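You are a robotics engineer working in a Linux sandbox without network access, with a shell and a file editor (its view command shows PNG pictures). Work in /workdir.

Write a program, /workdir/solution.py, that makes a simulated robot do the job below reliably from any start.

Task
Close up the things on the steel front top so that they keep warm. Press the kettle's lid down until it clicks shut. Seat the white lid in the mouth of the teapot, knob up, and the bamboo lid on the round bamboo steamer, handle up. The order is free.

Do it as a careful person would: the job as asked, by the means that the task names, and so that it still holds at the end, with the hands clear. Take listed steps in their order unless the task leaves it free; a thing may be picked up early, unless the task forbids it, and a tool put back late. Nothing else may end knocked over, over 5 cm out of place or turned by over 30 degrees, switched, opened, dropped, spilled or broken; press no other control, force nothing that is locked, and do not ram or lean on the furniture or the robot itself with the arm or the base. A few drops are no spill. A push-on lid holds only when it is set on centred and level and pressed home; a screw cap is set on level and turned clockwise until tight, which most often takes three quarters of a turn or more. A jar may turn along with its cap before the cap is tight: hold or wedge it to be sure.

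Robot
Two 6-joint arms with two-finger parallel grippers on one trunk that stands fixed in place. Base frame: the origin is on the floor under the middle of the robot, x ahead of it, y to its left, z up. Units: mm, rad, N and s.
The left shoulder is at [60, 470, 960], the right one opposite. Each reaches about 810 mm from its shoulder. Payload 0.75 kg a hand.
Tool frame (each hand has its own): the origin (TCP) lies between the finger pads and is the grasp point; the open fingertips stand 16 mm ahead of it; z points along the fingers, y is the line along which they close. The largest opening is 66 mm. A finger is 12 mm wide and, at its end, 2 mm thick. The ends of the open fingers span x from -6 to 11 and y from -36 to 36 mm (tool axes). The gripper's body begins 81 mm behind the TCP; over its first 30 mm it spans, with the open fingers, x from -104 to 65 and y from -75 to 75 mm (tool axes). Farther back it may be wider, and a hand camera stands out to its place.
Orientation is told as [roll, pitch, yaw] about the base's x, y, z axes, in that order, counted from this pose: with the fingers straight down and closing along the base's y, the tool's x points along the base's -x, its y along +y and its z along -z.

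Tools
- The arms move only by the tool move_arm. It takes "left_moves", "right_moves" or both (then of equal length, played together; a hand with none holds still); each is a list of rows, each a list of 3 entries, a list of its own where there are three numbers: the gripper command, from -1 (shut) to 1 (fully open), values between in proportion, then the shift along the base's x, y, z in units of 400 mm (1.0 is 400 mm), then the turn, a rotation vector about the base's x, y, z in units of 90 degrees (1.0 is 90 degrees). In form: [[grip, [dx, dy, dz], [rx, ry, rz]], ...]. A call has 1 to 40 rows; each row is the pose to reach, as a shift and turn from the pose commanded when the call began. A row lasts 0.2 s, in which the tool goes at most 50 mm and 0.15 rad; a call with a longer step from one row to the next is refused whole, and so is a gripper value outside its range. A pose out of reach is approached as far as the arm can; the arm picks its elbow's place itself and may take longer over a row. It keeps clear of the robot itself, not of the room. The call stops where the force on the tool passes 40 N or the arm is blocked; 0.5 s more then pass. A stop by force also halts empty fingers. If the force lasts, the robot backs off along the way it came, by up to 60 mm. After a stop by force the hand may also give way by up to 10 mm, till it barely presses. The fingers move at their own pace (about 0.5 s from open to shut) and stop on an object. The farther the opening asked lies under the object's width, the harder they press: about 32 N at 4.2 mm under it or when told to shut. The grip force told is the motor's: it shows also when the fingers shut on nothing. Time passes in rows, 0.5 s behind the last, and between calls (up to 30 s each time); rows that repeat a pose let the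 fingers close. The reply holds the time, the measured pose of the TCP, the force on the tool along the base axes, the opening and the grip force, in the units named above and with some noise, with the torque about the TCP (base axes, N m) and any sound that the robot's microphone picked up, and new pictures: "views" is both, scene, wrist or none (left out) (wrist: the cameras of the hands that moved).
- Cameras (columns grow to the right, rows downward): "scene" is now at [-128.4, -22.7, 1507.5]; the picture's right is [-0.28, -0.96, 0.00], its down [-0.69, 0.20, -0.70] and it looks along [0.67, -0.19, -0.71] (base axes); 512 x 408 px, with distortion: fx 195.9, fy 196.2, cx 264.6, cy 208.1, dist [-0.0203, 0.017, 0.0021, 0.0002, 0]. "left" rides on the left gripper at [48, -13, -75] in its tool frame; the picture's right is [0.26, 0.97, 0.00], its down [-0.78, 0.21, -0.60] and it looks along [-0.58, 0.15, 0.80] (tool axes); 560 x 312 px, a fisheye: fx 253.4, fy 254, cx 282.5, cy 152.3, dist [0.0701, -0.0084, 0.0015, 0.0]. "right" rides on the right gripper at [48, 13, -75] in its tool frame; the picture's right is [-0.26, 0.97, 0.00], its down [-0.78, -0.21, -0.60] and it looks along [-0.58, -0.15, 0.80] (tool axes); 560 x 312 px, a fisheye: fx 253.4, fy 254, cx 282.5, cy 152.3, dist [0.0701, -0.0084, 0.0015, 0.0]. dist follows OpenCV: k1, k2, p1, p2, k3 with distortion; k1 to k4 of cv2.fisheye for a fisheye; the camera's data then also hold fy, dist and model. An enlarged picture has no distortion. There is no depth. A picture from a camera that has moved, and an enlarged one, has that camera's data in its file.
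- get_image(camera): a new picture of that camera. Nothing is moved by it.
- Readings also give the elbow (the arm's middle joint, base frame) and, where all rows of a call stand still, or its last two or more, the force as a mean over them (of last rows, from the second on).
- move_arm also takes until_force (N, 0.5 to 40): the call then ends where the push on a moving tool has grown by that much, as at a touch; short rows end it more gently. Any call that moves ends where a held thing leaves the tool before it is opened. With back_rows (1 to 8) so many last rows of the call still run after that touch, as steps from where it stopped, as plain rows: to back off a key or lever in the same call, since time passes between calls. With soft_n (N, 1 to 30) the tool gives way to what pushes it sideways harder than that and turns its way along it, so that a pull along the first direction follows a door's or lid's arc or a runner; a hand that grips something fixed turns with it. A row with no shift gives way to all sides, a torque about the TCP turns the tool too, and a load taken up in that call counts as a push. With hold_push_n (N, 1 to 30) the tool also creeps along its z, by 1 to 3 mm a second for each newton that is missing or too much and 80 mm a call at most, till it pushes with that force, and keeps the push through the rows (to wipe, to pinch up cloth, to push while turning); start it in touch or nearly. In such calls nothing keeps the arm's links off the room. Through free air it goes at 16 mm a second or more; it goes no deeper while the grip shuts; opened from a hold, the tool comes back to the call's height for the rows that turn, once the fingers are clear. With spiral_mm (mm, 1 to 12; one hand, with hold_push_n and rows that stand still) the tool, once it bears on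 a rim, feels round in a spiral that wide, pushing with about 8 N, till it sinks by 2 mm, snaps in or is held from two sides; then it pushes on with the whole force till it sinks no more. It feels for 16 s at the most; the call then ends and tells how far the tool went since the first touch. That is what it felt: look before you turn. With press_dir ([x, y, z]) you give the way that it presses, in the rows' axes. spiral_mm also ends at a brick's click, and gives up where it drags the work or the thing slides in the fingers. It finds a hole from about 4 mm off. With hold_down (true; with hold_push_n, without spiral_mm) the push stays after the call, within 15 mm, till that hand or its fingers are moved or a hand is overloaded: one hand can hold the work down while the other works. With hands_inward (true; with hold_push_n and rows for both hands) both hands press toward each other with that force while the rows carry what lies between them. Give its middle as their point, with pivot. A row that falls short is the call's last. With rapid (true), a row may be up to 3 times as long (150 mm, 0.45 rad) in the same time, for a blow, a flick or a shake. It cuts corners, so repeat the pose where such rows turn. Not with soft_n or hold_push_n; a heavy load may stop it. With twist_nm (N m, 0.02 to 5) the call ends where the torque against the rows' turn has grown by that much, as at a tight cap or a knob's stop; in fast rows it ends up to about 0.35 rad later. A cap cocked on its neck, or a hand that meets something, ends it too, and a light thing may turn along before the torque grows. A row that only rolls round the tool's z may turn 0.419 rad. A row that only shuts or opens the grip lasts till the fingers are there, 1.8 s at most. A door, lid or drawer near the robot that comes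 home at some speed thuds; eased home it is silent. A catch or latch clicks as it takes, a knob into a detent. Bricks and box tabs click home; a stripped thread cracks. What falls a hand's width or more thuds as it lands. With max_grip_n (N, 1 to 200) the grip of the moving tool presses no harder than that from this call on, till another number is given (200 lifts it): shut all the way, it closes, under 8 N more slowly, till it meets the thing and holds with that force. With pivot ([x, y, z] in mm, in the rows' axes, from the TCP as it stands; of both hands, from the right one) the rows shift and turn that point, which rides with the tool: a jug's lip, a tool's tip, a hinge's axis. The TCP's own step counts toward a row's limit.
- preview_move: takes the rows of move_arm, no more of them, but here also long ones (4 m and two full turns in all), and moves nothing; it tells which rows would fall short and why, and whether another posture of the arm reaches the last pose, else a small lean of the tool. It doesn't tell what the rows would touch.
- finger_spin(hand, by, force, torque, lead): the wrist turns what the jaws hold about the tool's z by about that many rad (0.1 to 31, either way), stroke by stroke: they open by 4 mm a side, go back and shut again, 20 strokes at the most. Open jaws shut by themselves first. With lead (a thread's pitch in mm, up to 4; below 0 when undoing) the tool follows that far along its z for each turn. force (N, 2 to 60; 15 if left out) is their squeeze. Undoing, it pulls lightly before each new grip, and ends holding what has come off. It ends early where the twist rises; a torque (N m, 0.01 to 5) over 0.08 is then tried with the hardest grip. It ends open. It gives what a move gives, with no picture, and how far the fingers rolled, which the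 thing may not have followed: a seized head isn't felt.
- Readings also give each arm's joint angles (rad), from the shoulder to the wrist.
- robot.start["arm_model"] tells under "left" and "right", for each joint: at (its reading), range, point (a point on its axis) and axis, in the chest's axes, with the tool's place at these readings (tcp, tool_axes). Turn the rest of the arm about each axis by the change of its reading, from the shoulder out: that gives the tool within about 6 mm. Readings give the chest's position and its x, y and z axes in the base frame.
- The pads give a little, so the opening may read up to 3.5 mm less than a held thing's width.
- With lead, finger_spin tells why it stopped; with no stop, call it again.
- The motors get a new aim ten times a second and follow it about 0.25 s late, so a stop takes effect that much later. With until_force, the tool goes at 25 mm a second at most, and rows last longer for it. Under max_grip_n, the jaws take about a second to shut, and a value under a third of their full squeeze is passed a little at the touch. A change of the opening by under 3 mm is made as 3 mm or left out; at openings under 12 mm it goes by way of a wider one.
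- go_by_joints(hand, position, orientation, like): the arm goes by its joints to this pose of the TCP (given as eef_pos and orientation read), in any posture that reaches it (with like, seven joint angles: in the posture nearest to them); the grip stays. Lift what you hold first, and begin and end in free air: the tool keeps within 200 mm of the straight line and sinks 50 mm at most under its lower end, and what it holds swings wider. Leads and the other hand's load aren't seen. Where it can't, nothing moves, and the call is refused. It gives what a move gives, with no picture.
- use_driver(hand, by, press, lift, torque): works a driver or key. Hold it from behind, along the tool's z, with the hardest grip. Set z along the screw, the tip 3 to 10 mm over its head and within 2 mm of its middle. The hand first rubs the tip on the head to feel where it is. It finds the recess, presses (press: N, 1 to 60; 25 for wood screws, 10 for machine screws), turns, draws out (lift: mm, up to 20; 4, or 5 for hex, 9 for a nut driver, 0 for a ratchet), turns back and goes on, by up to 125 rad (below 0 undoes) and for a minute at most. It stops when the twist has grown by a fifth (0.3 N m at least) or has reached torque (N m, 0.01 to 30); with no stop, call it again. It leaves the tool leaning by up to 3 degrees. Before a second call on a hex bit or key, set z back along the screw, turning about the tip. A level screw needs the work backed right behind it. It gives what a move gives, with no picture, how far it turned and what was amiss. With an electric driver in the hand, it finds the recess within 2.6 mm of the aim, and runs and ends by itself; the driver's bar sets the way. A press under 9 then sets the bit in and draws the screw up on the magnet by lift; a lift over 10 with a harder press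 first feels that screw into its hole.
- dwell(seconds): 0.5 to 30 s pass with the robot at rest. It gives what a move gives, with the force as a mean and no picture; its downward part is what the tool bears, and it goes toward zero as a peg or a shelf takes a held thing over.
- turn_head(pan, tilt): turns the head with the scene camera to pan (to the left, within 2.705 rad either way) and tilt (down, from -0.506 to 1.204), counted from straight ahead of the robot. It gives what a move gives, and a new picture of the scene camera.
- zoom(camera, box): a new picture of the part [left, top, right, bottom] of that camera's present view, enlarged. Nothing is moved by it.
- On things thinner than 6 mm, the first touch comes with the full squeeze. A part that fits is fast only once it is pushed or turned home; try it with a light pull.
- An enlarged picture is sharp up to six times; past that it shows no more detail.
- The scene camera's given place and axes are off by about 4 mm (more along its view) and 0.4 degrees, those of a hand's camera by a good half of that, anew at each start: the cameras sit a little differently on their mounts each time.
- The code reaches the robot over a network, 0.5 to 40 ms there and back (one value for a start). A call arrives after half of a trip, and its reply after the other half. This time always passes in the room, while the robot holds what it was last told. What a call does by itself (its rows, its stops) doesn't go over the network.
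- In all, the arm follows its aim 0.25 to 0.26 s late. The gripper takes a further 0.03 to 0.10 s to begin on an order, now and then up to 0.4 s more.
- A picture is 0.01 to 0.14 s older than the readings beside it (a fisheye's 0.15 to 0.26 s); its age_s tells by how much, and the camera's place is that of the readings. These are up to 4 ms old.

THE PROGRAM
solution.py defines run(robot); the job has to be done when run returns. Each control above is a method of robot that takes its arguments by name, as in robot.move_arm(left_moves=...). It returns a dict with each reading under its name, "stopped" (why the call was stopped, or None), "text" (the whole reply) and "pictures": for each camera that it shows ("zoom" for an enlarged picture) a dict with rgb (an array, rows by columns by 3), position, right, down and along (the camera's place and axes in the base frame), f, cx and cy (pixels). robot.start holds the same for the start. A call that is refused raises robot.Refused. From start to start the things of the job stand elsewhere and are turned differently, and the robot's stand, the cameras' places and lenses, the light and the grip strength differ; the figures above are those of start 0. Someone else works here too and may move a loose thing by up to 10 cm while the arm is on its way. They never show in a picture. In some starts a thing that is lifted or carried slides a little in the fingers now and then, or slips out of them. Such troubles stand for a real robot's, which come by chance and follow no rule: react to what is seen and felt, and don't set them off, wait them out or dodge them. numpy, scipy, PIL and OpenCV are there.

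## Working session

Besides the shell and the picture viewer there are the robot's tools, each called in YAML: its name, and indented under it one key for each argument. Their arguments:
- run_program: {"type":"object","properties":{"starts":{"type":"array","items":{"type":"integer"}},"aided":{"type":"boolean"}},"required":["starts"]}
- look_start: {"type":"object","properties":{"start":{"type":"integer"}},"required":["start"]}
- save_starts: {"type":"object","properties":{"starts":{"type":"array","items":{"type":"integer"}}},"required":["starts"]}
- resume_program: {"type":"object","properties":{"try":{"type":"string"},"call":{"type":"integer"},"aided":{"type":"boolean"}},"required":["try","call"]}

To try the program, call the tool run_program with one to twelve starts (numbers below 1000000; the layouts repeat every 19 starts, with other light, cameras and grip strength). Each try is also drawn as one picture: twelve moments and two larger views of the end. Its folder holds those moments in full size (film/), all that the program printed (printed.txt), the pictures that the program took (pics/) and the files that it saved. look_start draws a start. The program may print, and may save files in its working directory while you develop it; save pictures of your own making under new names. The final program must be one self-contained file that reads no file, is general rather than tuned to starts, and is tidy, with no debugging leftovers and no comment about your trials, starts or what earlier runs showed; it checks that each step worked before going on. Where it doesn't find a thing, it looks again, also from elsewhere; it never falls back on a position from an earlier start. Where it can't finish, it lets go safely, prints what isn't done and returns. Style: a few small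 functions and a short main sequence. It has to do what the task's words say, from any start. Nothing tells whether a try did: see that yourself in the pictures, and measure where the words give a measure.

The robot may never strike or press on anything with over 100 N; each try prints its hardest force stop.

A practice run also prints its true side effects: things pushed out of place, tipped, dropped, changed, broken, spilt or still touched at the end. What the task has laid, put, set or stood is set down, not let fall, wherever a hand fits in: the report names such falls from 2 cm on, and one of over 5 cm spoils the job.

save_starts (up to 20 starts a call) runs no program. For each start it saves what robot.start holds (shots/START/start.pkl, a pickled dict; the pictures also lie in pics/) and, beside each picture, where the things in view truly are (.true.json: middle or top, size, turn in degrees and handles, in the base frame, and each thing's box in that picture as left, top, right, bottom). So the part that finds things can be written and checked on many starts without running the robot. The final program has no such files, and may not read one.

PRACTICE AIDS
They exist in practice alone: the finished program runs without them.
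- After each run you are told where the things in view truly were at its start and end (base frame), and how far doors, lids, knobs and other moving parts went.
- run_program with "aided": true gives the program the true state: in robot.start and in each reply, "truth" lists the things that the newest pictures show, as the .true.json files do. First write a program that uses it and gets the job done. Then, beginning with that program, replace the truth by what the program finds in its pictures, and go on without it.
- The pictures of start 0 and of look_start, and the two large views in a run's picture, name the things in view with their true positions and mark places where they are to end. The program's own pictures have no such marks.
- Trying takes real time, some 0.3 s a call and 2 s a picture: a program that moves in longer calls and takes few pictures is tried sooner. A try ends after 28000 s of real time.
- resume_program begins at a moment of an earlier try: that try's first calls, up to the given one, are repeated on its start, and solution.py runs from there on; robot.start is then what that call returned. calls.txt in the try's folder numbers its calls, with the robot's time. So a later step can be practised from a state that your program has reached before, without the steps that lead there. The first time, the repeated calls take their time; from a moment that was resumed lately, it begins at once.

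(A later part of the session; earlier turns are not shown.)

```bash
cd /workdir && cut -c1-200 runs/010_start2/moves.txt
```

```text
   # c000 fingers [ 225.6  682.9 1169. ] lean [-1.1 -1.2] m0.87 off guess [-0.2 -0.7 -4.2]
   # c000 fingers [ 302.9 -470.1 1159.6] lean [-0.4 -0.1] m0.90 off guess [ 2.  -0.1  1.2]
1 move [kettle [510, 279, 898]/0] [kettle switch [413, 255, 822]/0.0] L n6 d[ 62.3 -167.1 -10.6] -> [ 289.7 515. 1163.6] [ 1 -10 0] F[11 2 12] w66.0
2 move R n2 d[-14.6 -50.6 3.6] -> [ 290.1 -520.2 1163.1] [ 0 -10 0] F[ 9 -2 11] w66.0
3 turn pan=-0.1 tilt=0.8
4 zoom scene
5 zoom scene
6 zoom scene
   # c004 kettle [521.  311.6 799.9] lean [-0. -0.] m0.35 off guess [-4.  -3.4 -0.1]
   # c005 kettle [586.6  99.  800. ] lean [-0.  0.] m0.17 off guess [-8.4  4.   0. ]
   # c006 kettle [ 572.6 -668.7  800.1] lean [-0.1 -0.1] m0.13 off guess [  7.6 -13.7   0.1]
   # turned 4 0.57 0.07
7 move L n12 d[ 145.1 -301.1 28.6] -> [ 430.2 214.7 1186. ] [ 1 -36 3] F[ -9 10 -10] w0.0
8 move [steel basin [764, 111, 795]/0] L n9 d[ 64.6 0.2 -105.1] -> [ 496.9 213.4 1088.4] [ 0 -36 4] F[ 2 -3 8] w0.0
9 move [kettle lid [511, 307, 999]/-0.0] L n4 d[-10.8 50.8 23.4] -> [ 491.5 261.2 1094.4] [ 0 -36 4] F[ 15 -12 6] w0.0 ['heard: click']
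10 move L n3 d[ -4.2 37.4 -19. ] -> [ 485.6 299.7 1079.3] [ 0 -36 5] F[ 15 -10 5] w0.0
11 move L n3 d[ 0.2 19.9 -31.4] -> [ 484.3 321. 1046.9] [ 0 -35 4] F[15 -9 4] w0.0
12 move [kettle switch [414, 255, 822]/0.0] L n16 d[ 2.9 -1.5 -61.9] -> [ 481.9 322.5 1023.3] [ 0 -35 4] F[-9 4 -5] w0.0 until_force=14 ['stopped in row 13 (left hand): the force on the tool changed b
13 move L n5 d[-40.4 -1.7 123. ] -> [ 447.2 316.8 1134.7] [ 0 -35 4] F[ 2 1 -9] w0.0
14 move L n9 d[-158.5 206.3 18.2] -> [ 288. 525.9 1164.9] [ -1 -10 1] F[ 1 0 -10] w0.0
15 turn pan=-0.1 tilt=0.8
16 zoom scene
17 zoom scene
18 zoom scene
   # c016 teapot [551.   90.8 800.5] lean [-0.3 -0.1] m0.69 off guess [1.  0.8 0.5]
   # c017 teapot [680.8 110.1 800.2] lean [-0.  0.] m0.27 off guess [-9.2  0.1  0.2]
   # c018 teapot [ 416.6 -353.1  800. ] lean [-0.1  0. ] m0.27 off guess [ 1.6 -3.1 -0. ]
19 turn pan=-0.1 tilt=0.8
20 zoom scene
21 zoom scene
22 zoom scene
   # c020 teapot lid [431.1 150.8 800.9] lean [-0.4 -0.1] m0.90 off guess [-3.9 -4.2  0.9]
   # c021 teapot lid [673.  106.7 800. ] lean [0. 0.] m0.38 off guess [-2.  -3.3  0. ]
   # c022 teapot lid [ 679.4 -413.4  800. ] lean [0.1 0. ] m0.20 off guess [ 4.4 -3.4  0. ]
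23 move R n18 d[135.4 506.1 -89. ] -> [ 424. -18.8 1065.7] [ 0 -41 48] F[-10 -14 -6] w66.0
24 move [white rice bowl [797, -76, 795]/0] [white rice bowl [781, -202, 795]/0] R n4 d[ -0.6 1.3 -109.4] -> [424.4 -15.6 965.2] [ 0 -42 49] F[4 3 6] w66.0
25 move [white rice bowl [797, -76, 795]/0] [white rice bowl [781, -202, 795]/0] L n13 d[ 72.6 -361.3 -118.7] -> [ 357.5 172.7 1047.1] [ 2 -36 -16] F[-7 11 -4] w65.6
26 move [white rice bowl [797, -76, 795]/0] [white rice bowl [781, -202, 795]/0] L n6 d[ 8.5 -0.3 -154.3] -> [364.4 163.3 899.1] [ 0 -34 -15] F[-1 -1 6] w65.6
27 get_ [white rice bowl [797, -76, 795]/0] [white rice bowl [781, -202, 795]/0] left
   # c027 teapot lid [412.5 149.8 798.2] lean [1.7 0.9] m0.82 off guess [-18.7  -1.   -2.7]
28 move [white rice bowl [797, -76, 795]/0] [white rice bowl [781, -202, 795]/0] L n2 d[ 33.1 -12.2 -29.4] -> [393.2 157.3 866.2] [ 0 -34 -15] F[-9 10 4] w44.7
29 get_ [white rice bowl [797, -76, 795]/0] [white rice bowl [781, -202, 795]/0] left
   # c029 teapot lid [417.6 149.2 796.3] lean [1.4 1. ] m0.82 off guess [ 5.1 -0.7 -1.8]
30 move [white rice bowl [797, -76, 795]/0] [white rice bowl [781, -202, 795]/0] L n4 d[ 24.5 -7.1 -16.1] -> [419.1 149.4 848.5] [ 0 -34 -14] F[-10 9 4] w44.7
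31 move [white rice bowl [797, -76, 795]/0] [white rice bowl [781, -202, 795]/0] L n4 d[ -6.7 4.9 -13. ] -> [417.6 151.6 841.6] [ 0 -34 -15] F[ 2 -2 6] w44.7
32 move [white rice bowl [797, -76, 795]/0] [white rice bowl [781, -202, 795]/0] L n2 d[ 4.1 -6.1 4.9] -> [417.9 150.6 840. ] [ 0 -34 -15] F[-8 11 4] w44.7
33 get_ [white rice bowl [797, -76, 795]/0] [white rice bowl [781, -202, 795]/0] left
   # c033 teapot lid [414.9 151.6 800.2] lean [1.  0.9] m0.68 off guess [-2.7  2.5  3.9]
   # miss [-3.3  1.9  4. ]
34 move [white rice bowl [797, -76, 795]/0] [white rice bowl [781, -202, 795]/0] L n4 d[-4.7 4.4 17.4] -> [413.9 151.1 843.8] [ 1 -34 -15] F[ 11 -12 -9] w44.7
35 move [white rice bowl [797, -76, 795]/0] [white rice bowl [781, -202, 795]/0] L n1 d[2.2 1.2 1.5] -> [415. 151.8 845.8] [ 0 -34 -15] F[ 10 -14 -8] w44.7
36 get_ [white rice bowl [797, -76, 795]/0] [white rice bowl [781, -202, 795]/0] left
   # c036 teapot lid [415.2 151.4 800.6] lean [1.1 1.1] m0.74 off guess [ 0.3 -0.3  0.4]
   # miss [-0.1  0.5 -1.4]
37 move [white rice bowl [797, -76, 795]/0] [white rice bowl [781, -202, 795]/0] L n1 d[0. 0. 0.] -> [414.5 152.6 845.5] [ 0 -34 -15] F[ 6 -7 -2] w18.5
38 move [teapot lid [423, 150, 864]/0] [white rice bowl [797, -76, 795]/0] [white rice bowl [781, -202, 795]/0] L n6 d[ 4.5 -3.1 50.3] -> [418. 151.8 889.6] [ 0 -34 -15] F[ -1 1 -12] w18.5
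39 move [teapot lid [426, 148, 973]/0] [white rice bowl [797, -76, 795]/0] [white rice bowl [781, -202, 795]/0] L n8 d[ -0. -0. 108.6] -> [420.5 149.6 998.1] [ 0 -34 -15] F[ 1 0 -11] w18.5
40 move [teapot lid [554, 87, 958]/1] [white rice bowl [797, -76, 795]/0] [white rice bowl [914, 35, 795]/0] [white rice bowl [781, -202, 795]/0] L n10 d[129.9 -59.8 -23.1] -> [549.8 88.3 991.2] [ 0 -
41 get_ [white rice bowl [797, -76, 795]/0] [white rice bowl [914, 35, 795]/0] [white rice bowl [781, -202, 795]/0] right
   # c041 teapot [536.5  96.7 804.4] lean [-2.3 -0.2] m0.81 off guess [-14.5   5.9   3.9]
   # c041 teapot lid [539.9  97.2 945.4] lean [-0.9 -0.3] m0.84 off guess [ 3.7  3.2 -5.9]
42 zoom [teapot lid [555, 87, 958]/1] [white rice bowl [797, -76, 795]/0] [white rice bowl [914, 35, 795]/0] [white rice bowl [781, -202, 795]/0] right
   # c042 teapot [536.7  96.9 804.3] lean [-2.3  0.1] m0.66 off guess [ 0.2  0.3 -0. ]
   # c042 teapot lid [548.2  97.3 943.9] lean [-1.4 -1. ] m0.80 off guess [ 8.2  0.1 -1.5]
   # off [17.1  0.1 27.5] lean [-1.1 -0.9 -0. ]
43 move [teapot lid [537, 85, 949]/1] [white rice bowl [797, -76, 795]/0] [white rice bowl [781, -202, 795]/0] [white rice bowl [914, 35, 795]/0] L n5 d[-21.6 -0.3 14.6] -> [533.3 86.3 982.2] [ -1 -35
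44 zoom [teapot lid [537, 85, 948]/1] [white rice bowl [797, -76, 795]/0] [white rice bowl [781, -202, 795]/0] [white rice bowl [914, 35, 795]/0] right
   # c044 teapot [536.8  97.  804.6] lean [-2.4 -0.1] m0.63 off guess [0.  0.1 0.2]
   # c044 teapot lid [532.7  94.7 932.7] lean [-1.7 -0.7] m0.77 off guess [ 0.5  0.2 -2.2]
   # off [ 1.4 -2.  16.7] lean [-0.6 -0.7 -0. ]
45 move [teapot lid [535, 86, 950]/1] [white rice bowl [797, -76, 795]/0] [white rice bowl [781, -202, 795]/0] [white rice bowl [914, 35, 795]/0] L n1 d[-1.2 2.3 0.7] -> [531. 87.9 983.1] [ -1 -34 -15
46 zoom [white rice bowl [797, -76, 795]/0] [white rice bowl [781, -202, 795]/0] [white rice bowl [914, 35, 795]/0] right
   # c046 teapot [536.8  97.1 804.6] lean [-2.5 -0.1] m0.66 off guess [0.1 0.  0.1]
   # c046 teapot lid [529.5  95.6 934.8] lean [-1.9 -0.6] m0.76 off guess [-0.9 -0.7  1.2]
   # off [-1.6 -1.2 18.9] lean [-0.5 -0.6 -0. ]
47 move [teapot lid [536, 89, 941]/1] [white rice bowl [797, -76, 795]/0] [white rice bowl [781, -202, 795]/0] [white rice bowl [914, 35, 795]/0] L n5 d[ 3.9 2.3 -29.2] -> [532.1 90.7 974.2] [ -1 -35 
48 zoom [white rice bowl [797, -76, 795]/0] [white rice bowl [781, -202, 795]/0] [white rice bowl [914, 35, 795]/0] right
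   # c048 teapot [536.8  97.  804.5] lean [-2.5 -0.1] m0.66 off guess [-0.  -0.  -0.1]
   # c048 teapot lid [530.1  98.5 926.2] lean [-1.9 -0.4] m0.76 off guess [-0.6  0.   0.3]
   # off [-1.5  1.7 10.4] lean [-0.3 -0.6 -0. ]
49 move [teapot lid [538, 89, 950]/0] [white rice bowl [797, -76, 795]/0] [white rice bowl [781, -202, 795]/0] [white rice bowl [914, 35, 795]/0] L n2 d[ 3.1 -2.9 8.4] -> [534. 90.3 983.6] [ -1 -35 -1
50 zoom [teapot lid [539, 89, 951]/0] [white rice bowl [797, -76, 795]/0] [white rice bowl [781, -202, 795]/0] [white rice bowl [914, 35, 795]/0] right
   # c050 teapot [536.8  97.  804.6] lean [-2.5 -0.1] m0.62 off guess [-0.   0.   0.1]
   # c050 teapot lid [531.5  99.  932.8] lean [-2.  -0.4] m0.80 off guess [-0.4  0.9 -2.8]
   # off [ 0.3  2.1 16.8] lean [-0.3 -0.4 -0. ]
51 move [teapot lid [539, 84, 952]/1] [white rice bowl [797, -76, 795]/0] [white rice bowl [781, -202, 795]/0] [white rice bowl [914, 35, 795]/0] L n2 d[-1.4 -5.2 -5. ] -> [534.6 85.9 985.6] [ -2 -36 
52 zoom [white rice bowl [797, -76, 795]/0] [white rice bowl [781, -202, 795]/0] [white rice bowl [914, 35, 795]/0] right
   # c052 teapot [536.7  96.9 804.5] lean [-2.4 -0. ] m0.68 off guess [-0.  -0.1 -0.1]
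   # c052 teapot lid [533.7  93.9 938. ] lean [-2.8  0.4] m0.74 off guess [ 1.6 -0.7  3.2]
   # off [ 2.7 -2.9 22.1] lean [0.5 0.4 0. ]
53 move [teapot lid [535, 86, 936]/0] [white rice bowl [797, -76, 795]/0] [white rice bowl [781, -202, 795]/0] [white rice bowl [914, 35, 795]/0] L n2 d[-4.6 5.7 8.3] -> [531.3 88.2 969.9] [ -1 -35 -1
54 zoom [white rice bowl [797, -76, 795]/0] [white rice bowl [781, -202, 795]/0] [white rice bowl [914, 35, 795]/0] right
   # c054 teapot [536.7  97.  804.5] lean [-2.4 -0.1] m0.67 off guess [-0.   0.   0.1]
   # c054 teapot lid [530.2  95.2 924.7] lean [-2.2  0.1] m0.80 off guess [-0.3 -1.   2.4]
   # off [-1.5 -1.6  8.9] lean [ 0.1 -0.2  0. ]
55 move [teapot lid [537, 90, 938]/0] [white rice bowl [797, -76, 795]/0] [white rice bowl [781, -202, 795]/0] [white rice bowl [914, 35, 795]/0] L n2 d[4.4 2. 9.9] -> [532.8 91.4 971.6] [ -1 -35 -15]
56 zoom [white rice bowl [797, -76, 795]/0] [white rice bowl [781, -202, 795]/0] [white rice bowl [914, 35, 795]/0] right
   # c056 teapot [536.6  96.8 804.6] lean [-2.5 -0. ] m0.65 off guess [-0.2 -0.2  0.1]
   # c056 teapot lid [530.5  99.  923.2] lean [-1.9 -0.3] m0.77 off guess [-1.1  0.6 -3.2]
   # off [-0.9  2.3  7.3] lean [-0.3 -0.6 -0. ]
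57 move [teapot lid [537, 88, 945]/0] [white rice bowl [797, -76, 795]/0] [white rice bowl [781, -202, 795]/0] [white rice bowl [914, 35, 795]/0] L n4 d[ -0.2 -4.1 -17.7] -> [533.1 90. 978.2] [ -1 -35
58 move [teapot lid [540, 84, 943]/1] [white rice bowl [797, -76, 795]/0] [white rice bowl [781, -202, 795]/0] [white rice bowl [914, 35, 795]/0] L n3 d[ 1.9 -3.5 -7. ] -> [535.2 86.1 976.4] [ -2 -36 
59 zoom [white rice bowl [797, -76, 795]/0] [white rice bowl [781, -202, 795]/0] [white rice bowl [914, 35, 795]/0] right
   # c059 teapot [536.6  96.7 804.7] lean [-2.4 -0.1] m0.66 off guess [-0.  -0.1  0.1]
   # c059 teapot lid [534.1  94.1 928.8] lean [-2.8  0.3] m0.77 off guess [1.1 0.4 0.8]
   # off [ 2.8 -2.4 12.6] lean [0.4 0.3 0. ]
60 move [teapot lid [538, 87, 929]/0] [white rice bowl [797, -76, 795]/0] [white rice bowl [781, -202, 795]/0] [white rice bowl [914, 35, 795]/0] L n7 d[ -4.7 4.9 -18.6] -> [534.1 89.2 961.8] [ -1 -36
61 zoom [white rice bowl [797, -76, 795]/0] [white rice bowl [781, -202, 795]/0] [white rice bowl [914, 35, 795]/0] right
   # c061 teapot [537.6  98.  804.2] lean [-3.1 -1.2] m0.59 off guess [ 1.   1.2 -0.4]
   # c061 teapot lid [532.5  95.6 914.6] lean [-1.7  0.2] m0.74 off guess [-0.5 -1.7  0.3]
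   # off [ 1.  -0.1 -1. ] lean [ 1.4 -1.4  0. ]
62 move [teapot lid [539, 86, 929]/1] [teapot [540, 93, 860]/1] [white rice bowl [797, -76, 795]/0] [white rice bowl [781, -202, 795]/0] [white rice bowl [914, 35, 795]/0] L n8 d[0. 0. 0.] -> [535.3 8
63 zoom [white rice bowl [797, -76, 795]/0] [white rice bowl [781, -202, 795]/0] [white rice bowl [914, 35, 795]/0] right
   # c063 teapot [537.7  97.5 804.7] lean [-2.8 -1.2] m0.62 off guess [ 0.1 -0.4  0.5]
   # c063 teapot lid [534.5  96.4 914.5] lean [-1.4  0.5] m0.73 off guess [ 2.   0.9 -0.1]
   # off [ 2.2  1.2 -1.7] lean [ 1.7 -1.4  0.1]
64 move [teapot lid [538, 87, 929]/0] [teapot [540, 93, 859]/0] [white rice bowl [797, -76, 795]/0] [white rice bowl [781, -202, 795]/0] [white rice bowl [914, 35, 795]/0] L n1 d[0. 0. 0.] -> [535.3 8
65 move [teapot lid [537, 88, 929]/0] [white rice bowl [797, -76, 795]/0] [white rice bowl [781, -202, 795]/0] [white rice bowl [914, 35, 795]/0] L n8 d[-11.6 2.2 70.3] -> [519. 92.7 983.4] [ -2 -38 -
66 zoom [white rice bowl [797, -76, 795]/0] [white rice bowl [781, -202, 795]/0] [white rice bowl [914, 35, 795]/0] right
   # c066 teapot [538.3  96.8 804.5] lean [-3.7 -0.8] m0.60 off guess [ 0.6 -0.7 -0.2]
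   # c066 teapot lid [531.   95.7 914.8] lean [-2.   0.3] m0.83 off guess [-3.5 -0.7  0.3]
   # off [-0.1  0.5 -1. ] lean [ 1.1 -1.8  0. ]
67 move [white rice bowl [797, -76, 795]/0] [white rice bowl [781, -202, 795]/0] L n6 d[-101.8 2.8 129.4] -> [ 421.2 89.4 1121.5] [ -1 -38 -15] F[ 1 0 -8] w39.6
68 move [white rice bowl [797, -76, 795]/0] [white rice bowl [781, -202, 795]/0] L n16 d[-130.5 434.1 31.4] -> [ 289.4 527. 1175.2] [ -1 -11 1] F[ -5 -2 -12] w39.6
69 move R n7 d[ -2.5 2.2 183.1] -> [ 422.8 -8.6 1126. ] [ 0 -43 49] F[ -6 -8 -10] w66.0
70 move R n18 d[-135.4 -519.6 48.5] -> [ 284.1 -530.2 1191.8] [ 1 -13 0] F[ -6 3 -12] w66.0
71 turn pan=-0.1 tilt=0.8
72 zoom scene
73 zoom scene
74 zoom scene
   # c072 bamboo steamer [ 473.1 -139.6  800.3] lean [-0.4 -0.2] m0.66 off guess [-1.9  0.4  0.3]
   # c073 bamboo steamer [ 402.5 -375.8  799.5] lean [ 0.4 -0. ] m0.28 off guess [-2.5 -0.8 -0.5]
   # c074 bamboo steamer [702.9 124.7 800.1] lean [0. 0.] m0.17 off guess [ 2.9 -5.3  0.1]
75 turn pan=-0.1 tilt=0.8
76 zoom scene
77 zoom scene
78 zoom scene
   # c076 steamer lid [ 439.4 -398.7  800.6] lean [-0.5  0. ] m0.95 off guess [-0.6  1.3  0.6]
   # c077 steamer lid [ 527.7 -152.5  800.2] lean [0.1 0. ] m0.49 off guess [-2.3 -2.5  0.2]
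   # c078 steamer lid [ 467.4 -138.5  799.7] lean [-0.1  0. ] m0.46 off guess [-2.6  1.5 -0.3]
   # turned 88 0.41 0.12
79 move L n16 d[ -13.5 -464.6 -114.1] -> [ 273.3 68.9 1057.9] [ 1 -43 -56] F[-5 13 -4] w65.6
80 move L n4 d[ 10.1 1.4 -118.2] -> [282.8 64.7 949.9] [ 1 -42 -56] F[ 1 -3 5] w65.6
81 move [purple cloth [685, -379, 797]/None] R n15 d[ 152.1 68.3 -138.7] -> [ 436.5 -464.8 1053.9] [ 1 -20 87] F[-15 2 -8] w66.0
82 move R n5 d[ -1.8 2.3 -145.9] -> [ 438.7 -460. 913.4] [ 0 -20 88] F[ 3 -1 7] w66.0
83 get_ right
   # c083 steamer lid [ 428.4 -402.2  789. ] lean [-2.   0.5] m0.80 off guess [-11.   -3.5 -11.5]
84 move R n3 d[-13.4 39.4 -44.6] -> [ 424.7 -423. 869.5] [ 0 -20 89] F[ 4 -1 6] w45.1
85 get_ right
   # c085 steamer lid [ 426.5 -396.8  795.7] lean [-2.1  0.7] m0.58 off guess [-1.9  5.4  6.7]
86 move R n3 d[-0.4 27.8 -6.1] -> [ 423.2 -395.3 862.9] [ 0 -20 88] F[ 3 -1 6] w45.1
87 move [steamer lid [428, -399, 826]/0] R n2 d[ 1.4 -0. -8.5] -> [ 425.7 -394.7 857.7] [ -1 -20 88] F[ 1 -2 11] w44.4
88 move R n1 d[-1. -1.2 -3.3] -> [ 426.2 -394.8 857.2] [ -1 -20 88] F[ 4 -2 18] w43.8
89 move [steamer lid [428, -398, 826]/0] R n1 d[-2.7 0.5 -2.1] -> [ 425.9 -394.8 857.1] [ -1 -20 88] F[-1 -4 17] w44.4
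90 move R n1 d[ 4.3 -0.4 0.8] -> [ 426. -394.4 857.3] [ -1 -20 88] F[-13 -2 16] w44.4
91 get_ right
   # c091 steamer lid [ 429.4 -400.4  800.2] lean [-1.9  0.9] m0.57 off guess [ 2.9 -3.6  4.5]
   # miss [ 1.8 -4.4  0.7]
92 move R n2 d[ 2.1 -6.2 1.7] -> [ 426.4 -394.7 857.4] [ 0 -20 88] F[-14 3 14] w44.2
93 move [steamer lid [429, -400, 826]/0] R n1 d[ 1.3 -4.1 1.6] -> [ 427.1 -396.4 857.6] [ 0 -20 89] F[-14 5 13] w44.2
94 move [steamer lid [431, -407, 826]/0] R n3 d[ 1.5 -2.9 12.1] -> [ 428.3 -403.3 858. ] [ -1 -20 88] F[14 2 0] w44.9
95 move R n2 d[-1.1 6.4 0.8] -> [ 427.9 -403.1 858.1] [ -1 -19 87] F[16 -2 0] w45.3
96 get_ right
   # c096 steamer lid [ 431.8 -408.2  800.8] lean [-2.1  0.6] m0.60 off guess [ 2.4 -7.8  0.5]
   # miss [ 2.1 -3.7  0.4]
97 move [steamer lid [430, -407, 826]/0] R n3 d[ 3.1 -5. -8.3] -> [ 426.5 -404. 858.2] [ 1 -20 88] F[-16 2 5] w44.2
98 move [steamer lid [432, -408, 826]/0] R n2 d[ 6.7 -3.3 5.7] -> [ 431.3 -408.8 858.4] [ 0 -20 88] F[-12 1 1] w45.1
99 move R n2 d[-5.9 3.9 5.9] -> [ 429.5 -407.2 858.5] [ 0 -20 88] F[16 -2 -3] w45.1
100 get_ right
   # c100 steamer lid [ 431.9 -409.7  800.9] lean [-2.1  0.4] m0.60 off guess [ 0.  -1.5  0.1]
   # miss [ 0.6 -1.3  0.1]
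101 move [steamer lid [428, -408, 826]/0] R n1 d[0. 0. 0.] -> [ 428.7 -406.6 858.2] [ 0 -19 88] F[3 0 0] w7.5
102 move [steamer lid [432, -407, 868]/0] R n5 d[ 4.9 0.5 49.4] -> [ 432.4 -405.7 900.7] [ 1 -20 88] F[ -1 -1 -11] w7.5
103 move [steamer lid [430, -409, 930]/3] R n8 d[-4.2 -0.3 58.6] -> [ 432.6 -405.8 964.8] [ -1 -18 39] F[13 0 0] w7.5
104 move [steamer lid [472, -148, 916]/3] [white rice bowl [797, -76, 795]/0] R n19 d[ 42.5 266.4 -19.6] -> [ 472.2 -141.9 950. ] [ 0 -19 39] F[-15 -12 -4] w7.5
105 get_ [white rice bowl [781, -202, 795]/0] [white rice bowl [797, -76, 795]/0] left
   # c105 bamboo steamer [ 457.7 -143.8  806.4] lean [0.3 1. ] m0.73 off guess [-15.4  -4.3   6.1]
   # c105 steamer lid [ 466.6 -151.3  898.5] lean [0.9 4.2] m0.77 off guess [10.5 -4.6  0.2]
106 zoom [white rice bowl [781, -202, 795]/0] [white rice bowl [797, -76, 795]/0] left
   # c106 bamboo steamer [ 457.6 -142.3  807.2] lean [0.2 1.1] m0.64 off guess [-0.1  1.6  0.8]
   # c106 steamer lid [ 469.7 -149.3  898.3] lean [0.3 4.5] m0.68 off guess [ 3.1  2.  -0.2]
   # off [11.7 -8.8 28. ] lean [ 3.4 -0.  -0. ]
107 move [steamer lid [462, -140, 912]/1] [white rice bowl [781, -202, 795]/0] [white rice bowl [797, -76, 795]/0] R n4 d[-13.7 4.3 12.2] -> [ 462.5 -135.7 946.5] [ 2 -21 37] F[18 13 0] w7.5
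108 zoom [white rice bowl [781, -202, 795]/0] [white rice bowl [797, -76, 795]/0] left
   # c108 bamboo steamer [ 457.6 -142.2  807.2] lean [0.2 1.1] m0.64 off guess [-0.1  0.   0. ]
   # c108 steamer lid [ 460.5 -140.5  894.1] lean [-0.1  1.2] m0.65 off guess [ 0.5 -0.3 -0.7]
   # off [ 2.6  0.  23.9] lean [ 0.1  0.4 -0. ]
109 move [steamer lid [458, -140, 906]/1] [white rice bowl [781, -202, 795]/0] [white rice bowl [797, -76, 795]/0] R n2 d[-2.6 -0.1 -5.8] -> [ 458.7 -136. 940.6] [ 2 -21 37] F[17 13 -1] w7.5
110 zoom [white rice bowl [781, -202, 795]/0] [white rice bowl [797, -76, 795]/0] left
   # c110 bamboo steamer [ 457.6 -142.2  807.2] lean [0.3 1.1] m0.67 off guess [ 0.  0. -0.]
   # c110 steamer lid [ 456.4 -140.6  888.8] lean [-0.2  1. ] m0.67 off guess [-0.4  0.2  0.7]
   # off [-1.6  0.1 18.6] lean [-0.1  0.4 -0. ]
111 move [steamer lid [459, -141, 902]/1] [white rice bowl [781, -202, 795]/0] [white rice bowl [797, -76, 795]/0] R n5 d[ 2.2 -2. -25.4] -> [ 459.6 -137.1 935.8] [ 2 -22 37] F[4 3 5] w7.5
112 zoom [steamer lid [459, -141, 901]/1] [white rice bowl [781, -202, 795]/0] [white rice bowl [797, -76, 795]/0] left
   # c112 bamboo steamer [ 457.7 -142.2  807.1] lean [0.3 1.1] m0.66 off guess [ 0.1 -0.  -0.1]
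   # c112 steamer lid [ 457.4 -141.2  884.6] lean [-0.2  0.7] m0.66 off guess [0.1 0.5 0.6]
   # off [-0.7 -0.4 14.5] lean [-0.4  0.5 -0. ]
113 move [steamer lid [460, -141, 889]/0] [white rice bowl [781, -202, 795]/0] [white rice bowl [797, -76, 795]/0] R n5 d[ 0.7 0.1 -14.5] -> [ 460.4 -136.7 923.1] [ 2 -22 37] F[ 3 3 10] w7.5
114 zoom [white rice bowl [781, -202, 795]/0] [white rice bowl [797, -76, 795]/0] left
   # c114 bamboo steamer [ 458.2 -142.4  807.5] lean [0.6 0.6] m0.63 off guess [ 0.4 -0.2  0.4]
   # c114 steamer lid [ 458.  -141.9  870.9] lean [-0.4  1.7] m0.74 off guess [-0.2 -1.1 -1. ]
   # off [-0.8 -0.1  0.4] lean [ 1.1  1.  -0. ]
115 move [steamer lid [462, -140, 889]/0] [white rice bowl [781, -202, 795]/0] [white rice bowl [797, -76, 795]/0] R n3 d[ 0.8 0.1 -6.4] -> [ 462.1 -135.5 923.1] [ 3 -23 37] F[ 1 1 15] w7.5
116 zoom [white rice bowl [781, -202, 795]/0] [white rice bowl [797, -76, 795]/0] left
   # c116 bamboo steamer [ 458.  -142.1  807.5] lean [0.6 0.6] m0.63 off guess [-0.2  0.3 -0. ]
   # c116 steamer lid [ 457.7 -139.3  871.3] lean [-0.3  1.5] m0.68 off guess [-2.   1.4  0.4]
   # off [-1.   2.2  0.9] lean [ 1.   0.9 -0. ]
117 move [steamer lid [466, -145, 889]/0] [bamboo steamer [463, -143, 836]/0] [white rice bowl [781, -202, 795]/0] [white rice bowl [797, -76, 795]/0] R n1 d[0. 0. 0.] -> [ 458.3 -130.5 923.6] [ 3 -23
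118 move [steamer lid [465, -146, 889]/0] [white rice bowl [781, -202, 795]/0] [white rice bowl [797, -76, 795]/0] R n8 d[-3. -2.2 74. ] -> [ 456.4 -140.7 965.1] [ 2 -22 38] F[-1 -1 -9] w40.5
119 zoom [white rice bowl [781, -202, 795]/0] [white rice bowl [797, -76, 795]/0] left
   # c119 bamboo steamer [ 460.4 -145.2  807.4] lean [0.8 0.5] m0.62 off guess [ 2.4 -3.1 -0.1]
   # c119 steamer lid [ 460.7 -145.1  871.4] lean [-0.4  1.6] m0.74 off guess [ 3.  -5.8  0.1]
   # off [-0.6 -0.4  1. ] lean [ 1.   1.1 -0. ]
120 move R n6 d[-38. 1.9 154.9] -> [ 423.6 -133.2 1125.7] [ 2 -23 38] F[ -4 -6 -10] w40.5
121 move R n14 d[-136.7 -393. 47.3] -> [ 288.7 -531.6 1186.5] [ 1 -12 0] F[ 1 1 -10] w40.5
122 move L n7 d[ 2.5 -3.7 193.4] -> [ 290.7 58.3 1115.6] [ 1 -42 -57] F[ 0 -1 -9] w65.6
123 move L n16 d[ -4.1 468.2 50.8] -> [ 283.6 527.9 1191.9] [ -1 -13 0] F[ -8 -4 -13] w65.6
```

```bash
cd /workdir; ls; cat build.sh; cat p1.py; cat p2.py
```

```text
all.png
build.sh
core_m.py
core_v.py
dev.py
f1.py
f2.py
f3.py
f4.py
f5.py
kin.py
kin2.py
kin3.py
lib.py
m.png
m1.py
m2.png
m2.py
mont.py
old
p1.py
p2.py
p3.py
p4.py
p5.py
pics
runs
shapes.py
shots
solution.py
start0
tab.py
tab2.py
vis.py
#!/bin/bash
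cd /workdir
if [ "$1" = final ]; then cat p1.py p2.py p3.py p4.py p5.py | grep -v '#DBG' > solution.py; else cat p1.py p2.py p3.py p4.py dev.py p5.py > solution.py; fi
python3 -c "import solution" && wc -l solution.py
"""Shut the kettle, then seat the lids of the teapot and the steamer."""
from dataclasses import dataclass

import cv2
import numpy as np
from scipy.spatial.transform import Rotation

TOP = 800.0                       # height of the steel top
UP = np.array([0.0, 0.0, 1.0])
TOOL_DOWN = np.diag([-1.0, 1.0, -1.0])


# ---------------------------------------------------------------- geometry

def spin(vector):
    return Rotation.from_rotvec(vector).as_matrix()


def unit(vectors):
    return vectors / (np.linalg.norm(vectors, axis=-1, keepdims=True) + 1e-12)


def swing(a, b):
    """The rotation vector that takes direction a to direction b."""
    axis = np.cross(a, b)
    return unit(axis) * np.arctan2(np.linalg.norm(axis), a @ b)


def aim(heading, tilt):
    """Tool axes for fingers that lean from straight down by tilt toward heading (degrees)."""
    return Rotation.from_euler('yz', [-tilt, heading], degrees=True).as_matrix() @ TOOL_DOWN


def bearing(vector):
    return np.degrees(np.arctan2(vector[1], vector[0]))


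class Shape:
    """A round body given by its (radius, height) profile, with thin parts as wires."""

    def __init__(self, profile, creases=(), wires=()):
        self.profile, self.creases = np.array(profile, float), creases
        self.wires = [np.array(wire, float) for wire in wires]
        self.radius, self.height = self.profile.max(axis=0)
        section = np.vstack([self.profile, [-5, self.profile[-1, 1]], [-5, self.profile[0, 1]]])
        solid = cv2.fillPoly(np.zeros((1000, 500), np.uint8), [np.int32((section + 10) * 4 + .5)], 1)
        self.solid = cv2.erode(solid, np.ones((5, 5), np.uint8))

    def hides(self, points, eye):
        """Which points the body hides from the eye (all in the body's frame)."""
        rays = points[:, None] + unit(eye - points)[:, None] * np.arange(2, 220, 2.0)[:, None]
        rows = np.clip((rays[..., 2] + 10) * 4 + .5, 0, 999).astype(int)
        cols = np.clip((np.hypot(rays[..., 0], rays[..., 1]) + 10) * 4 + .5, 0, 499).astype(int)
        return self.solid[rows, cols].any(axis=1)

    def rings(self, eye, gap):
        """Points and tangents of the round body's outline and creases."""
        steps = np.diff(self.profile, axis=0)
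        normals = unit(steps[:, ::-1] * [1, -1])
        away, toward = np.hypot(*eye[:2]), np.arctan2(eye[1], eye[0])
        rows = []
        for i, ((r, z), (nr, nz)) in enumerate(zip(self.profile, normals)):
            if i and r:
                angles = np.arange(-np.pi, np.pi, gap / r)
                sight = np.stack([away * np.cos(angles) - r, np.full_like(angles, eye[2] - z)])
                before, after = normals[i - 1:i + 1] @ sight
                seen = (before * after < 0) | ((i in self.creases) & (before > 0))
                rows += [(r, z, a, 0, 0, 1) for a in angles[seen]]
            if nr > 0 and abs(cosine := (r - nz * (eye[2] - z) / nr) / away) < 1:
                count = int(np.linalg.norm(steps[i]) / gap + .7)
                rows += [(*(self.profile[i] + steps[i] * (k + .5) / count), side * np.arccos(cosine), *steps[i], 0)
                         for k in range(count) for side in (1, -1)]
        r, z, angles, dr, dz, around = np.reshape(rows, (-1, 6)).T
        c, s = np.cos(angles + toward), np.sin(angles + toward)
        return np.stack([r * c, r * s, z], 1), np.stack([dr * c - around * s, dr * s + around * c, dz], 1)

    def strands(self, gap):
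        """Points and tangents of the wires."""
        rows = [np.r_[a + (b - a) * (k + .5) / count, b - a] for wire in self.wires for a, b in zip(wire, wire[1:])
                for count in [int(np.linalg.norm(b - a) / gap + 1)] for k in range(count)]
        return np.hsplit(np.reshape(rows, (-1, 6)), 2)


class Thing:
    """A shape with the middle of its foot at place, turned by axes; match tells how well a picture bore it out."""

    def __init__(self, shape, place, axes=np.eye(3), match=0.0):
        self.shape, self.place, self.axes, self.match = shape, np.array(place, float), axes, match

    def at(self, x, y, z):
        return self.place + self.axes @ (x, y, z)

    def local(self, points):
        return (points - self.place) @ self.axes

    def moved(self, shift, turn=(0, 0, 0)):
        return Thing(self.shape, self.place + shift, spin(turn) @ self.axes)

    def outline(self, eye, gap, body=True, wires=False, behind=()):
        """The visible outline as points and tangents in the base frame."""
        parts = [self.shape.rings(self.local(eye), gap)] * body + [self.shape.strands(gap)] * wires
        points, tangents = (np.vstack(part) @ self.axes.T for part in zip(*parts))
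        points += self.place
        for other in (self, *behind):
            seen = ~other.shape.hides(other.local(points), other.local(eye))
            points, tangents = points[seen], tangents[seen]
        return points, unit(tangents)


STRAP = [(-21, 38), (-16, 49), (-13, 51), (13, 51), (16, 49), (21, 38)]
WHITE_LID = Shape([(0, 0), (37.1, 0), (37.1, 7.5), (42, 7.5), (43, 8.5), (42.7, 10.2), (27.6, 17.8), (15, 21.3), (6.8, 23.2), (5, 26.3), (5.2, 29), (9.3, 33), (9.4, 36), (8.2, 38.8), (6.5, 40), (0, 40)])
TEAPOT = Shape([(0, 0), (42.8, 0), (47.5, 5.5), (59.5, 25.2), (68.5, 46), (70, 68.8), (64.8, 90.2), (58.9, 104.4), (43, 115), (42, 118.2), (40.2, 119), (38.5, 117.5), (39.5, 111.8), (60, 70), (0, 10)], creases=[11])
BAMBOO_LID = Shape([(0, 0), (90, 0), (90, 9), (100, 9), (100, 30), (96.3, 31.8), (60, 36), (0, 39)], wires=[[(x, y, z) for x, z in STRAP] for y in (-4, 4)])
STEAMER = Shape([(0, 0), (100, 0), (100, 12), (98.5, 13), (98.5, 58), (100, 59), (100, 70), (99, 71), (92.4, 71), (92, 20), (0, 20)], creases=[8])
FINGERS = Shape([(0, 0), (0, 0)], wires=[[(-18.9, 37.8 * k, -40), (0, 32.6 * k, 15), (10.4, 32.7 * k, 15), (17, 49 * k, -20)] for k in (1, -1)])
KETTLE = Shape([(0, 0), (78, 0), (78, 14), (76, 15), (76, 50), (73, 100), (67, 150), (60, 194), (60, 198), (56, 198), (56, 150), (0, 150)], creases=[3],
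               wires=[[(0, -60, 190), (0, -94, 193), (0, -112, 186), (0, -122, 171), (0, -133, 74), (0, -122, 50), (0, -78, 28)],
                      [(0, -66, 169), (0, -90, 171), (0, -102, 164), (0, -111, 77), (0, -107, 66), (0, -76, 51)]])
```

```bash
cd /workdir; cat p3.py; cat p4.py
```

```text
# ---------------------------------------------------------------- seeing

class View:
    """A picture with its camera's pose."""

    def __init__(self, picture, offset=0.0):
        self.picture, self.cache = picture, {}
        self.eye = np.array(picture['position'], float) - offset
        self.axes = np.array([picture['right'], picture['down'], picture['along']], float).T
        self.size = np.array(picture['rgb'].shape[1::-1])

    def project(self, points):
        p = self.picture
        fisheye = p.get('model') == 'fisheye'
        x, y, z = np.moveaxis((points - self.eye) @ self.axes, -1, 0)
        r = np.hypot(x, y) + 1e-9
        bent = np.arctan2(r, z) if fisheye else r / np.maximum(z, 1e-3)
        k1, k2, k3 = p.get('dist', np.zeros(3))[:3]
        bent = bent * (1 + k1 * bent ** 2 + k2 * bent ** 4 + k3 * bent ** 6 * fisheye) / r
        return np.stack([p['cx'] + p['f'] * x * bent, p['cy'] + p.get('fy', p['f']) * y * bent], -1)

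    def scale(self, place):
        """Pixels per millimetre at a place."""
        return self.picture['f'] / np.linalg.norm(place - self.eye)

    def box(self, place, half):
        """The part of the picture that reaches half (mm) round a place."""
        middle, size = np.clip(self.project(place), 0, self.size), half * self.scale(place)
        return [int(v) for v in np.r_[np.maximum(middle - size, 0), np.minimum(middle + size, self.size)]]

    def trace(self, points, tangents):
        """Pixels and unit normals of an outline, and which of them lie in the picture."""
        pixels = self.project(points)
        normals = unit(self.project(points + .1 * tangents) - pixels)[..., ::-1] * [-1, 1]
        return pixels, normals, np.all((pixels > 2) & (pixels < self.size - 3), axis=-1)

    def slopes(self, pixels, normals, blur):
        """The colour slope across and along an outline, in units of the picture's grain."""
        if blur not in self.cache:
            image = cv2.GaussianBlur(np.sqrt(self.picture['rgb'] + np.float32(10)), (0, 0), blur)
            gx, gy = cv2.Sobel(image, -1, 1, 0), cv2.Sobel(image, -1, 0, 1)
            grain = np.median(np.sqrt((gx ** 2 + gy ** 2).sum(-1))) + .1 / blur
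            self.cache[blur] = gx / grain, gy / grain
        gx, gy = (cv2.remap(g, np.float32(pixels), None, cv2.INTER_LINEAR) for g in self.cache[blur])
        nx, ny = np.float32(normals[..., :1]), np.float32(normals[..., 1:])
        return np.linalg.norm(gx * nx + gy * ny, axis=-1), np.linalg.norm(gx * ny - gy * nx, axis=-1)

    def support(self, thing, shifts, blur, **parts):
        """How well edges bear out a thing's outline at each shift, from 0 to 1."""
        points, tangents = thing.outline(self.eye, max(thing.shape.radius / 15, 2) if parts.get('body', True) else 2, **parts)
        pixels, normals, inside = self.trace(points + shifts[:, None], tangents)
        if not len(points):
            return np.zeros(len(shifts))
        across, along = self.slopes(pixels, normals, blur)
        votes = np.tanh(np.maximum(across - 2 * along, 0) / 3) * inside
        return votes.sum(-1) / np.maximum(inside.sum(-1), .6 * len(points))

    def edges(self, pixels, normals, reach):
        """Offset and weight of the likeliest edge near each outline pixel."""
        offsets = np.arange(-reach, reach + .1, .5)
        probes = pixels[:, None] + normals[:, None] * offsets[:, None]
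        across, along = self.slopes(probes, normals[:, None], 1.2 if reach < 5 else 2.0)
        left, mid, right = across[:, :-2], across[:, 1:-1], across[:, 2:]
        strength = np.maximum(mid - 2 * along[:, 1:-1], 0) * ((mid > left) & (mid >= right))
        best = np.arange(len(pixels)), np.argmax(np.sqrt(strength) * np.exp(-(offsets[1:-1] / reach) ** 2), axis=1)
        shift = np.clip((left - right)[best] / np.minimum((left - 2 * mid + right)[best], -1e-6), -1, 1) / 4
        return offsets[1:-1][best[1]] + shift, np.tanh(strength[best] / 2.5)


def fit(view, guess, slack, start=np.zeros(3), **parts):
    """Pull a thing's outline onto the picture's edges; slack is the spread of x, y, z (mm) and tilt (degrees)."""
    prior = 4 / np.r_[slack[:3], np.radians([slack[3], slack[3]])] ** 2
    state, thing = np.r_[start, 0, 0], guess.moved(start)
    gap = max(3 / view.scale(guess.place), 1)
    for reach in (8, 8, 6, 5, 4, 3, 2.5, 2, 2):
        points, tangents = thing.outline(view.eye, gap, **parts)
        pixels, normals, inside = view.trace(points, tangents)
        if inside.sum() < 20:
            return guess.moved(0)
        points, pixels, normals = points[inside], pixels[inside], normals[inside]
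        offsets, weights = view.edges(pixels, normals, reach)
        pull = np.stack([((view.project(points + .01 * e) - pixels) * normals).sum(1) * 100 for e in np.eye(3)], 1)
        jacobian = np.hstack([pull, np.cross(points - thing.place, pull)[:, :2]])
        step = np.zeros(5)
        for _ in range(5):
            weighted = jacobian.T * weights / (1 + ((offsets - jacobian @ step) * 4 / reach) ** 2)
            step = np.linalg.solve(weighted @ jacobian + np.diag(prior), weighted @ offsets - prior * state)
        state = state + step
        thing = guess.moved(state[:3], (*state[3:], 0))
        thing.match = (weights * (abs(offsets - jacobian @ step) < 1.2)).sum() / max(len(points), .6 * len(inside))
    return thing


def grid(half, step):
    line = np.arange(-half, half + step / 2, step)
    return np.array([(x, y, 0) for x in line for y in line])


def peaks(places, scores, apart, count):
    chosen = []
    for i in np.argsort(-scores)[:3000]:
        if len(chosen) < count and all(np.linalg.norm(places[i] - other) > apart for other in chosen):
            chosen.append(places[i])
    return chosen


def best(things):
    return max(things, key=lambda thing: thing.match)


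def seek(view, guess, half, slack, **parts):
    """Fit a thing that shows within half (mm) of where the guess would."""
    step = half / 14
    shifts = grid(half, step) @ spin(swing(UP, unit(view.eye - guess.place))).T
    scores = view.support(guess, shifts, 2.0 if step * view.scale(guess.place) < 3.5 else 3.5, **parts)
    found = best(fit(view, guess, slack, start, **parts) for start in peaks(shifts, scores, 2.5 * step, 3))
    SHOW(view, guess, found, parts)  #DBG
    return found


def turned(view, thing):
    """The thing, turned about its own axis so that its wires fit the picture."""
    turns = [thing.moved(0, thing.axes[:, 2] * angle) for angle in np.radians(np.arange(0, 360, 4))]
    scores = [view.support(turn, grid(3, 1.5), 1.2, body=False, wires=True).max() for turn in turns]
    found = turns[np.argmax(scores)]
    found.match = thing.match
    NOTE('turned', round(bearing(found.axes[:, 0])), np.round(max(scores), 2), np.round(np.median(scores), 2))  #DBG
    return found


# ---------------------------------------------------------------- the robot

class Arm:
    """One arm with its hand camera."""

    PLAY = np.array([2.5, 19, 9, 0, 5, 0]) / 1000     # half of each joint's dead band (rad)

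    def __init__(self, robot, side):
        self.robot, self.side, self.sign = robot, side, 1 if side == 'left' else -1
        self.shoulder = np.array([60, 470 * self.sign, 960])
        self.reading, self.opening, self.clicked = robot.start, 66, False
        self.slack = np.zeros(6)                      # where each joint's command lies within its dead band
        fingers = seek(View(robot.start['pictures'][side]), Thing(FINGERS, self.place, self.axes), 7, (5, 5, 5, .05), wires=True)
        self.mount = (fingers.place - self.place) @ self.axes * (fingers.match > .5)    # error of the camera's given place

    def read(self, name):
        return np.array(self.reading[f'{self.side}_{name}'])

    @property
    def place(self):
        return self.read('eef_pos')

    @property
    def axes(self):
        return Rotation.from_euler('xyz', self.read('orientation')).as_matrix() @ TOOL_DOWN

    def jacobian(self):
        """How the tool shifts and turns with each joint."""
        model, columns = self.robot.start['arm_model'][self.side], []
        turn, origin = np.eye(3), np.array(self.robot.start['chest position'])
        for angle, at, point, axis in zip(self.read('joint angles'), model['at'], model['point'], model['axis']):
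            if any(axis):
                columns.append(np.r_[np.cross(turn @ axis, self.place - origin - turn @ point), turn @ axis])
                joint = spin(np.array(axis) * (angle - at))
                turn, origin = turn @ joint, origin + turn @ (point - joint @ point)
        return np.array(columns).T

    def step(self, shift, turn=np.zeros(3), pace=30, rows=1, **options):
        """Shift and turn the tool, adding what the joints' dead bands will swallow. True if nothing stopped it."""
        jacobian, move = self.jacobian(), np.r_[shift, turn]
        wanted = np.linalg.solve(jacobian, move)
        move = move + jacobian @ ((np.sign(wanted) * self.PLAY - self.slack) * np.minimum(abs(wanted) / .003, 1) ** 2)
        count = int(np.clip(np.ceil(max(np.linalg.norm(move[:3]) / pace, np.linalg.norm(move[3:]) / .11)), rows, 40))
        moves = [[self.opening / 33 - 1, (k * move[:3] / 400).tolist(), (k * move[3:] / (np.pi / 2)).tolist()]
                 for k in np.arange(1, count + 1) / count]
        self.reading = self.robot.move_arm(**{f'{self.side}_moves': moves}, **options)
        self.slack = np.clip(self.slack + np.linalg.solve(self.jacobian(), move), -self.PLAY, self.PLAY)
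        self.clicked |= 'click' in self.reading['text']
        return not self.reading['stopped']

    def go(self, place, axes, within=30, pace=30):
        """Bring the tool to a pose. True if nothing stopped it."""
        for _ in range(4):
            turn = Rotation.from_matrix(axes @ self.axes.T).as_rotvec()
            if not self.step(place - self.place, turn * (np.linalg.norm(turn) > .012), pace):
                return False
            if np.linalg.norm((place - self.place) * [1, 1, .5]) < within or 'out of reach' in self.reading['text']:
                break
        return True

    def grip(self, opening):
        self.opening = opening
        self.step(np.zeros(3))

    def park(self):
        """Rise clear of the things and wait at the side, out of the head's view."""
        if self.place[2] < 1080:
            self.go(np.r_[min(self.place[0], 420), self.place[1], 1120], self.axes)
        self.go(np.array([290, 520 * self.sign, 1160]), aim(0, 10))

    def view(self):
        return View(self.robot.get_image(camera=self.side)['pictures'][self.side], self.axes @ self.mount)

    def zoom(self, box):
        return View(self.robot.zoom(camera=self.side, box=box)['pictures']['zoom'], self.axes @ self.mount)


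class Head:
    """The scene camera."""

    STANDING = (25, 25, 1, .3)

    def __init__(self, robot):
        self.robot, self.wide = robot, View(robot.start['pictures']['scene'])

    def zoom(self, thing):
        box = self.wide.box(thing.at(0, 0, thing.shape.height / 2), max(thing.shape.radius, thing.shape.height * .8) * 1.3 + 45)
        return View(self.robot.zoom(camera='scene', box=box)['pictures']['zoom'])

    def spots(self, shape):
        """The likeliest places of a shape on the top."""
        tiles = [np.array([x, y, TOP]) for x in (370, 590) for y in range(-550, 551, 220)]
        shifts = grid(110, 5)
        scores = [self.wide.support(Thing(shape, tile), shifts, .8) for tile in tiles]
        return peaks(np.vstack([tile + shifts for tile in tiles]), np.hstack(scores), 50, 3)

    def find(self, shape, least):
        """Find a shape that stands on the top, looking again with the head turned if need be."""
        for pan in (-.1, .25, -.45):
            self.wide = View(self.robot.turn_head(pan=pan, tilt=.8)['pictures']['scene'])
            views = {self.zoom(Thing(shape, spot)): spot for spot in self.spots(shape)}
            things = {seek(view, Thing(shape, spot), 15, self.STANDING): view for view, spot in views.items()}
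            thing = best(things)
            if thing.match > least:
                return turned(things[thing], thing) if shape.wires else thing
        return None
```

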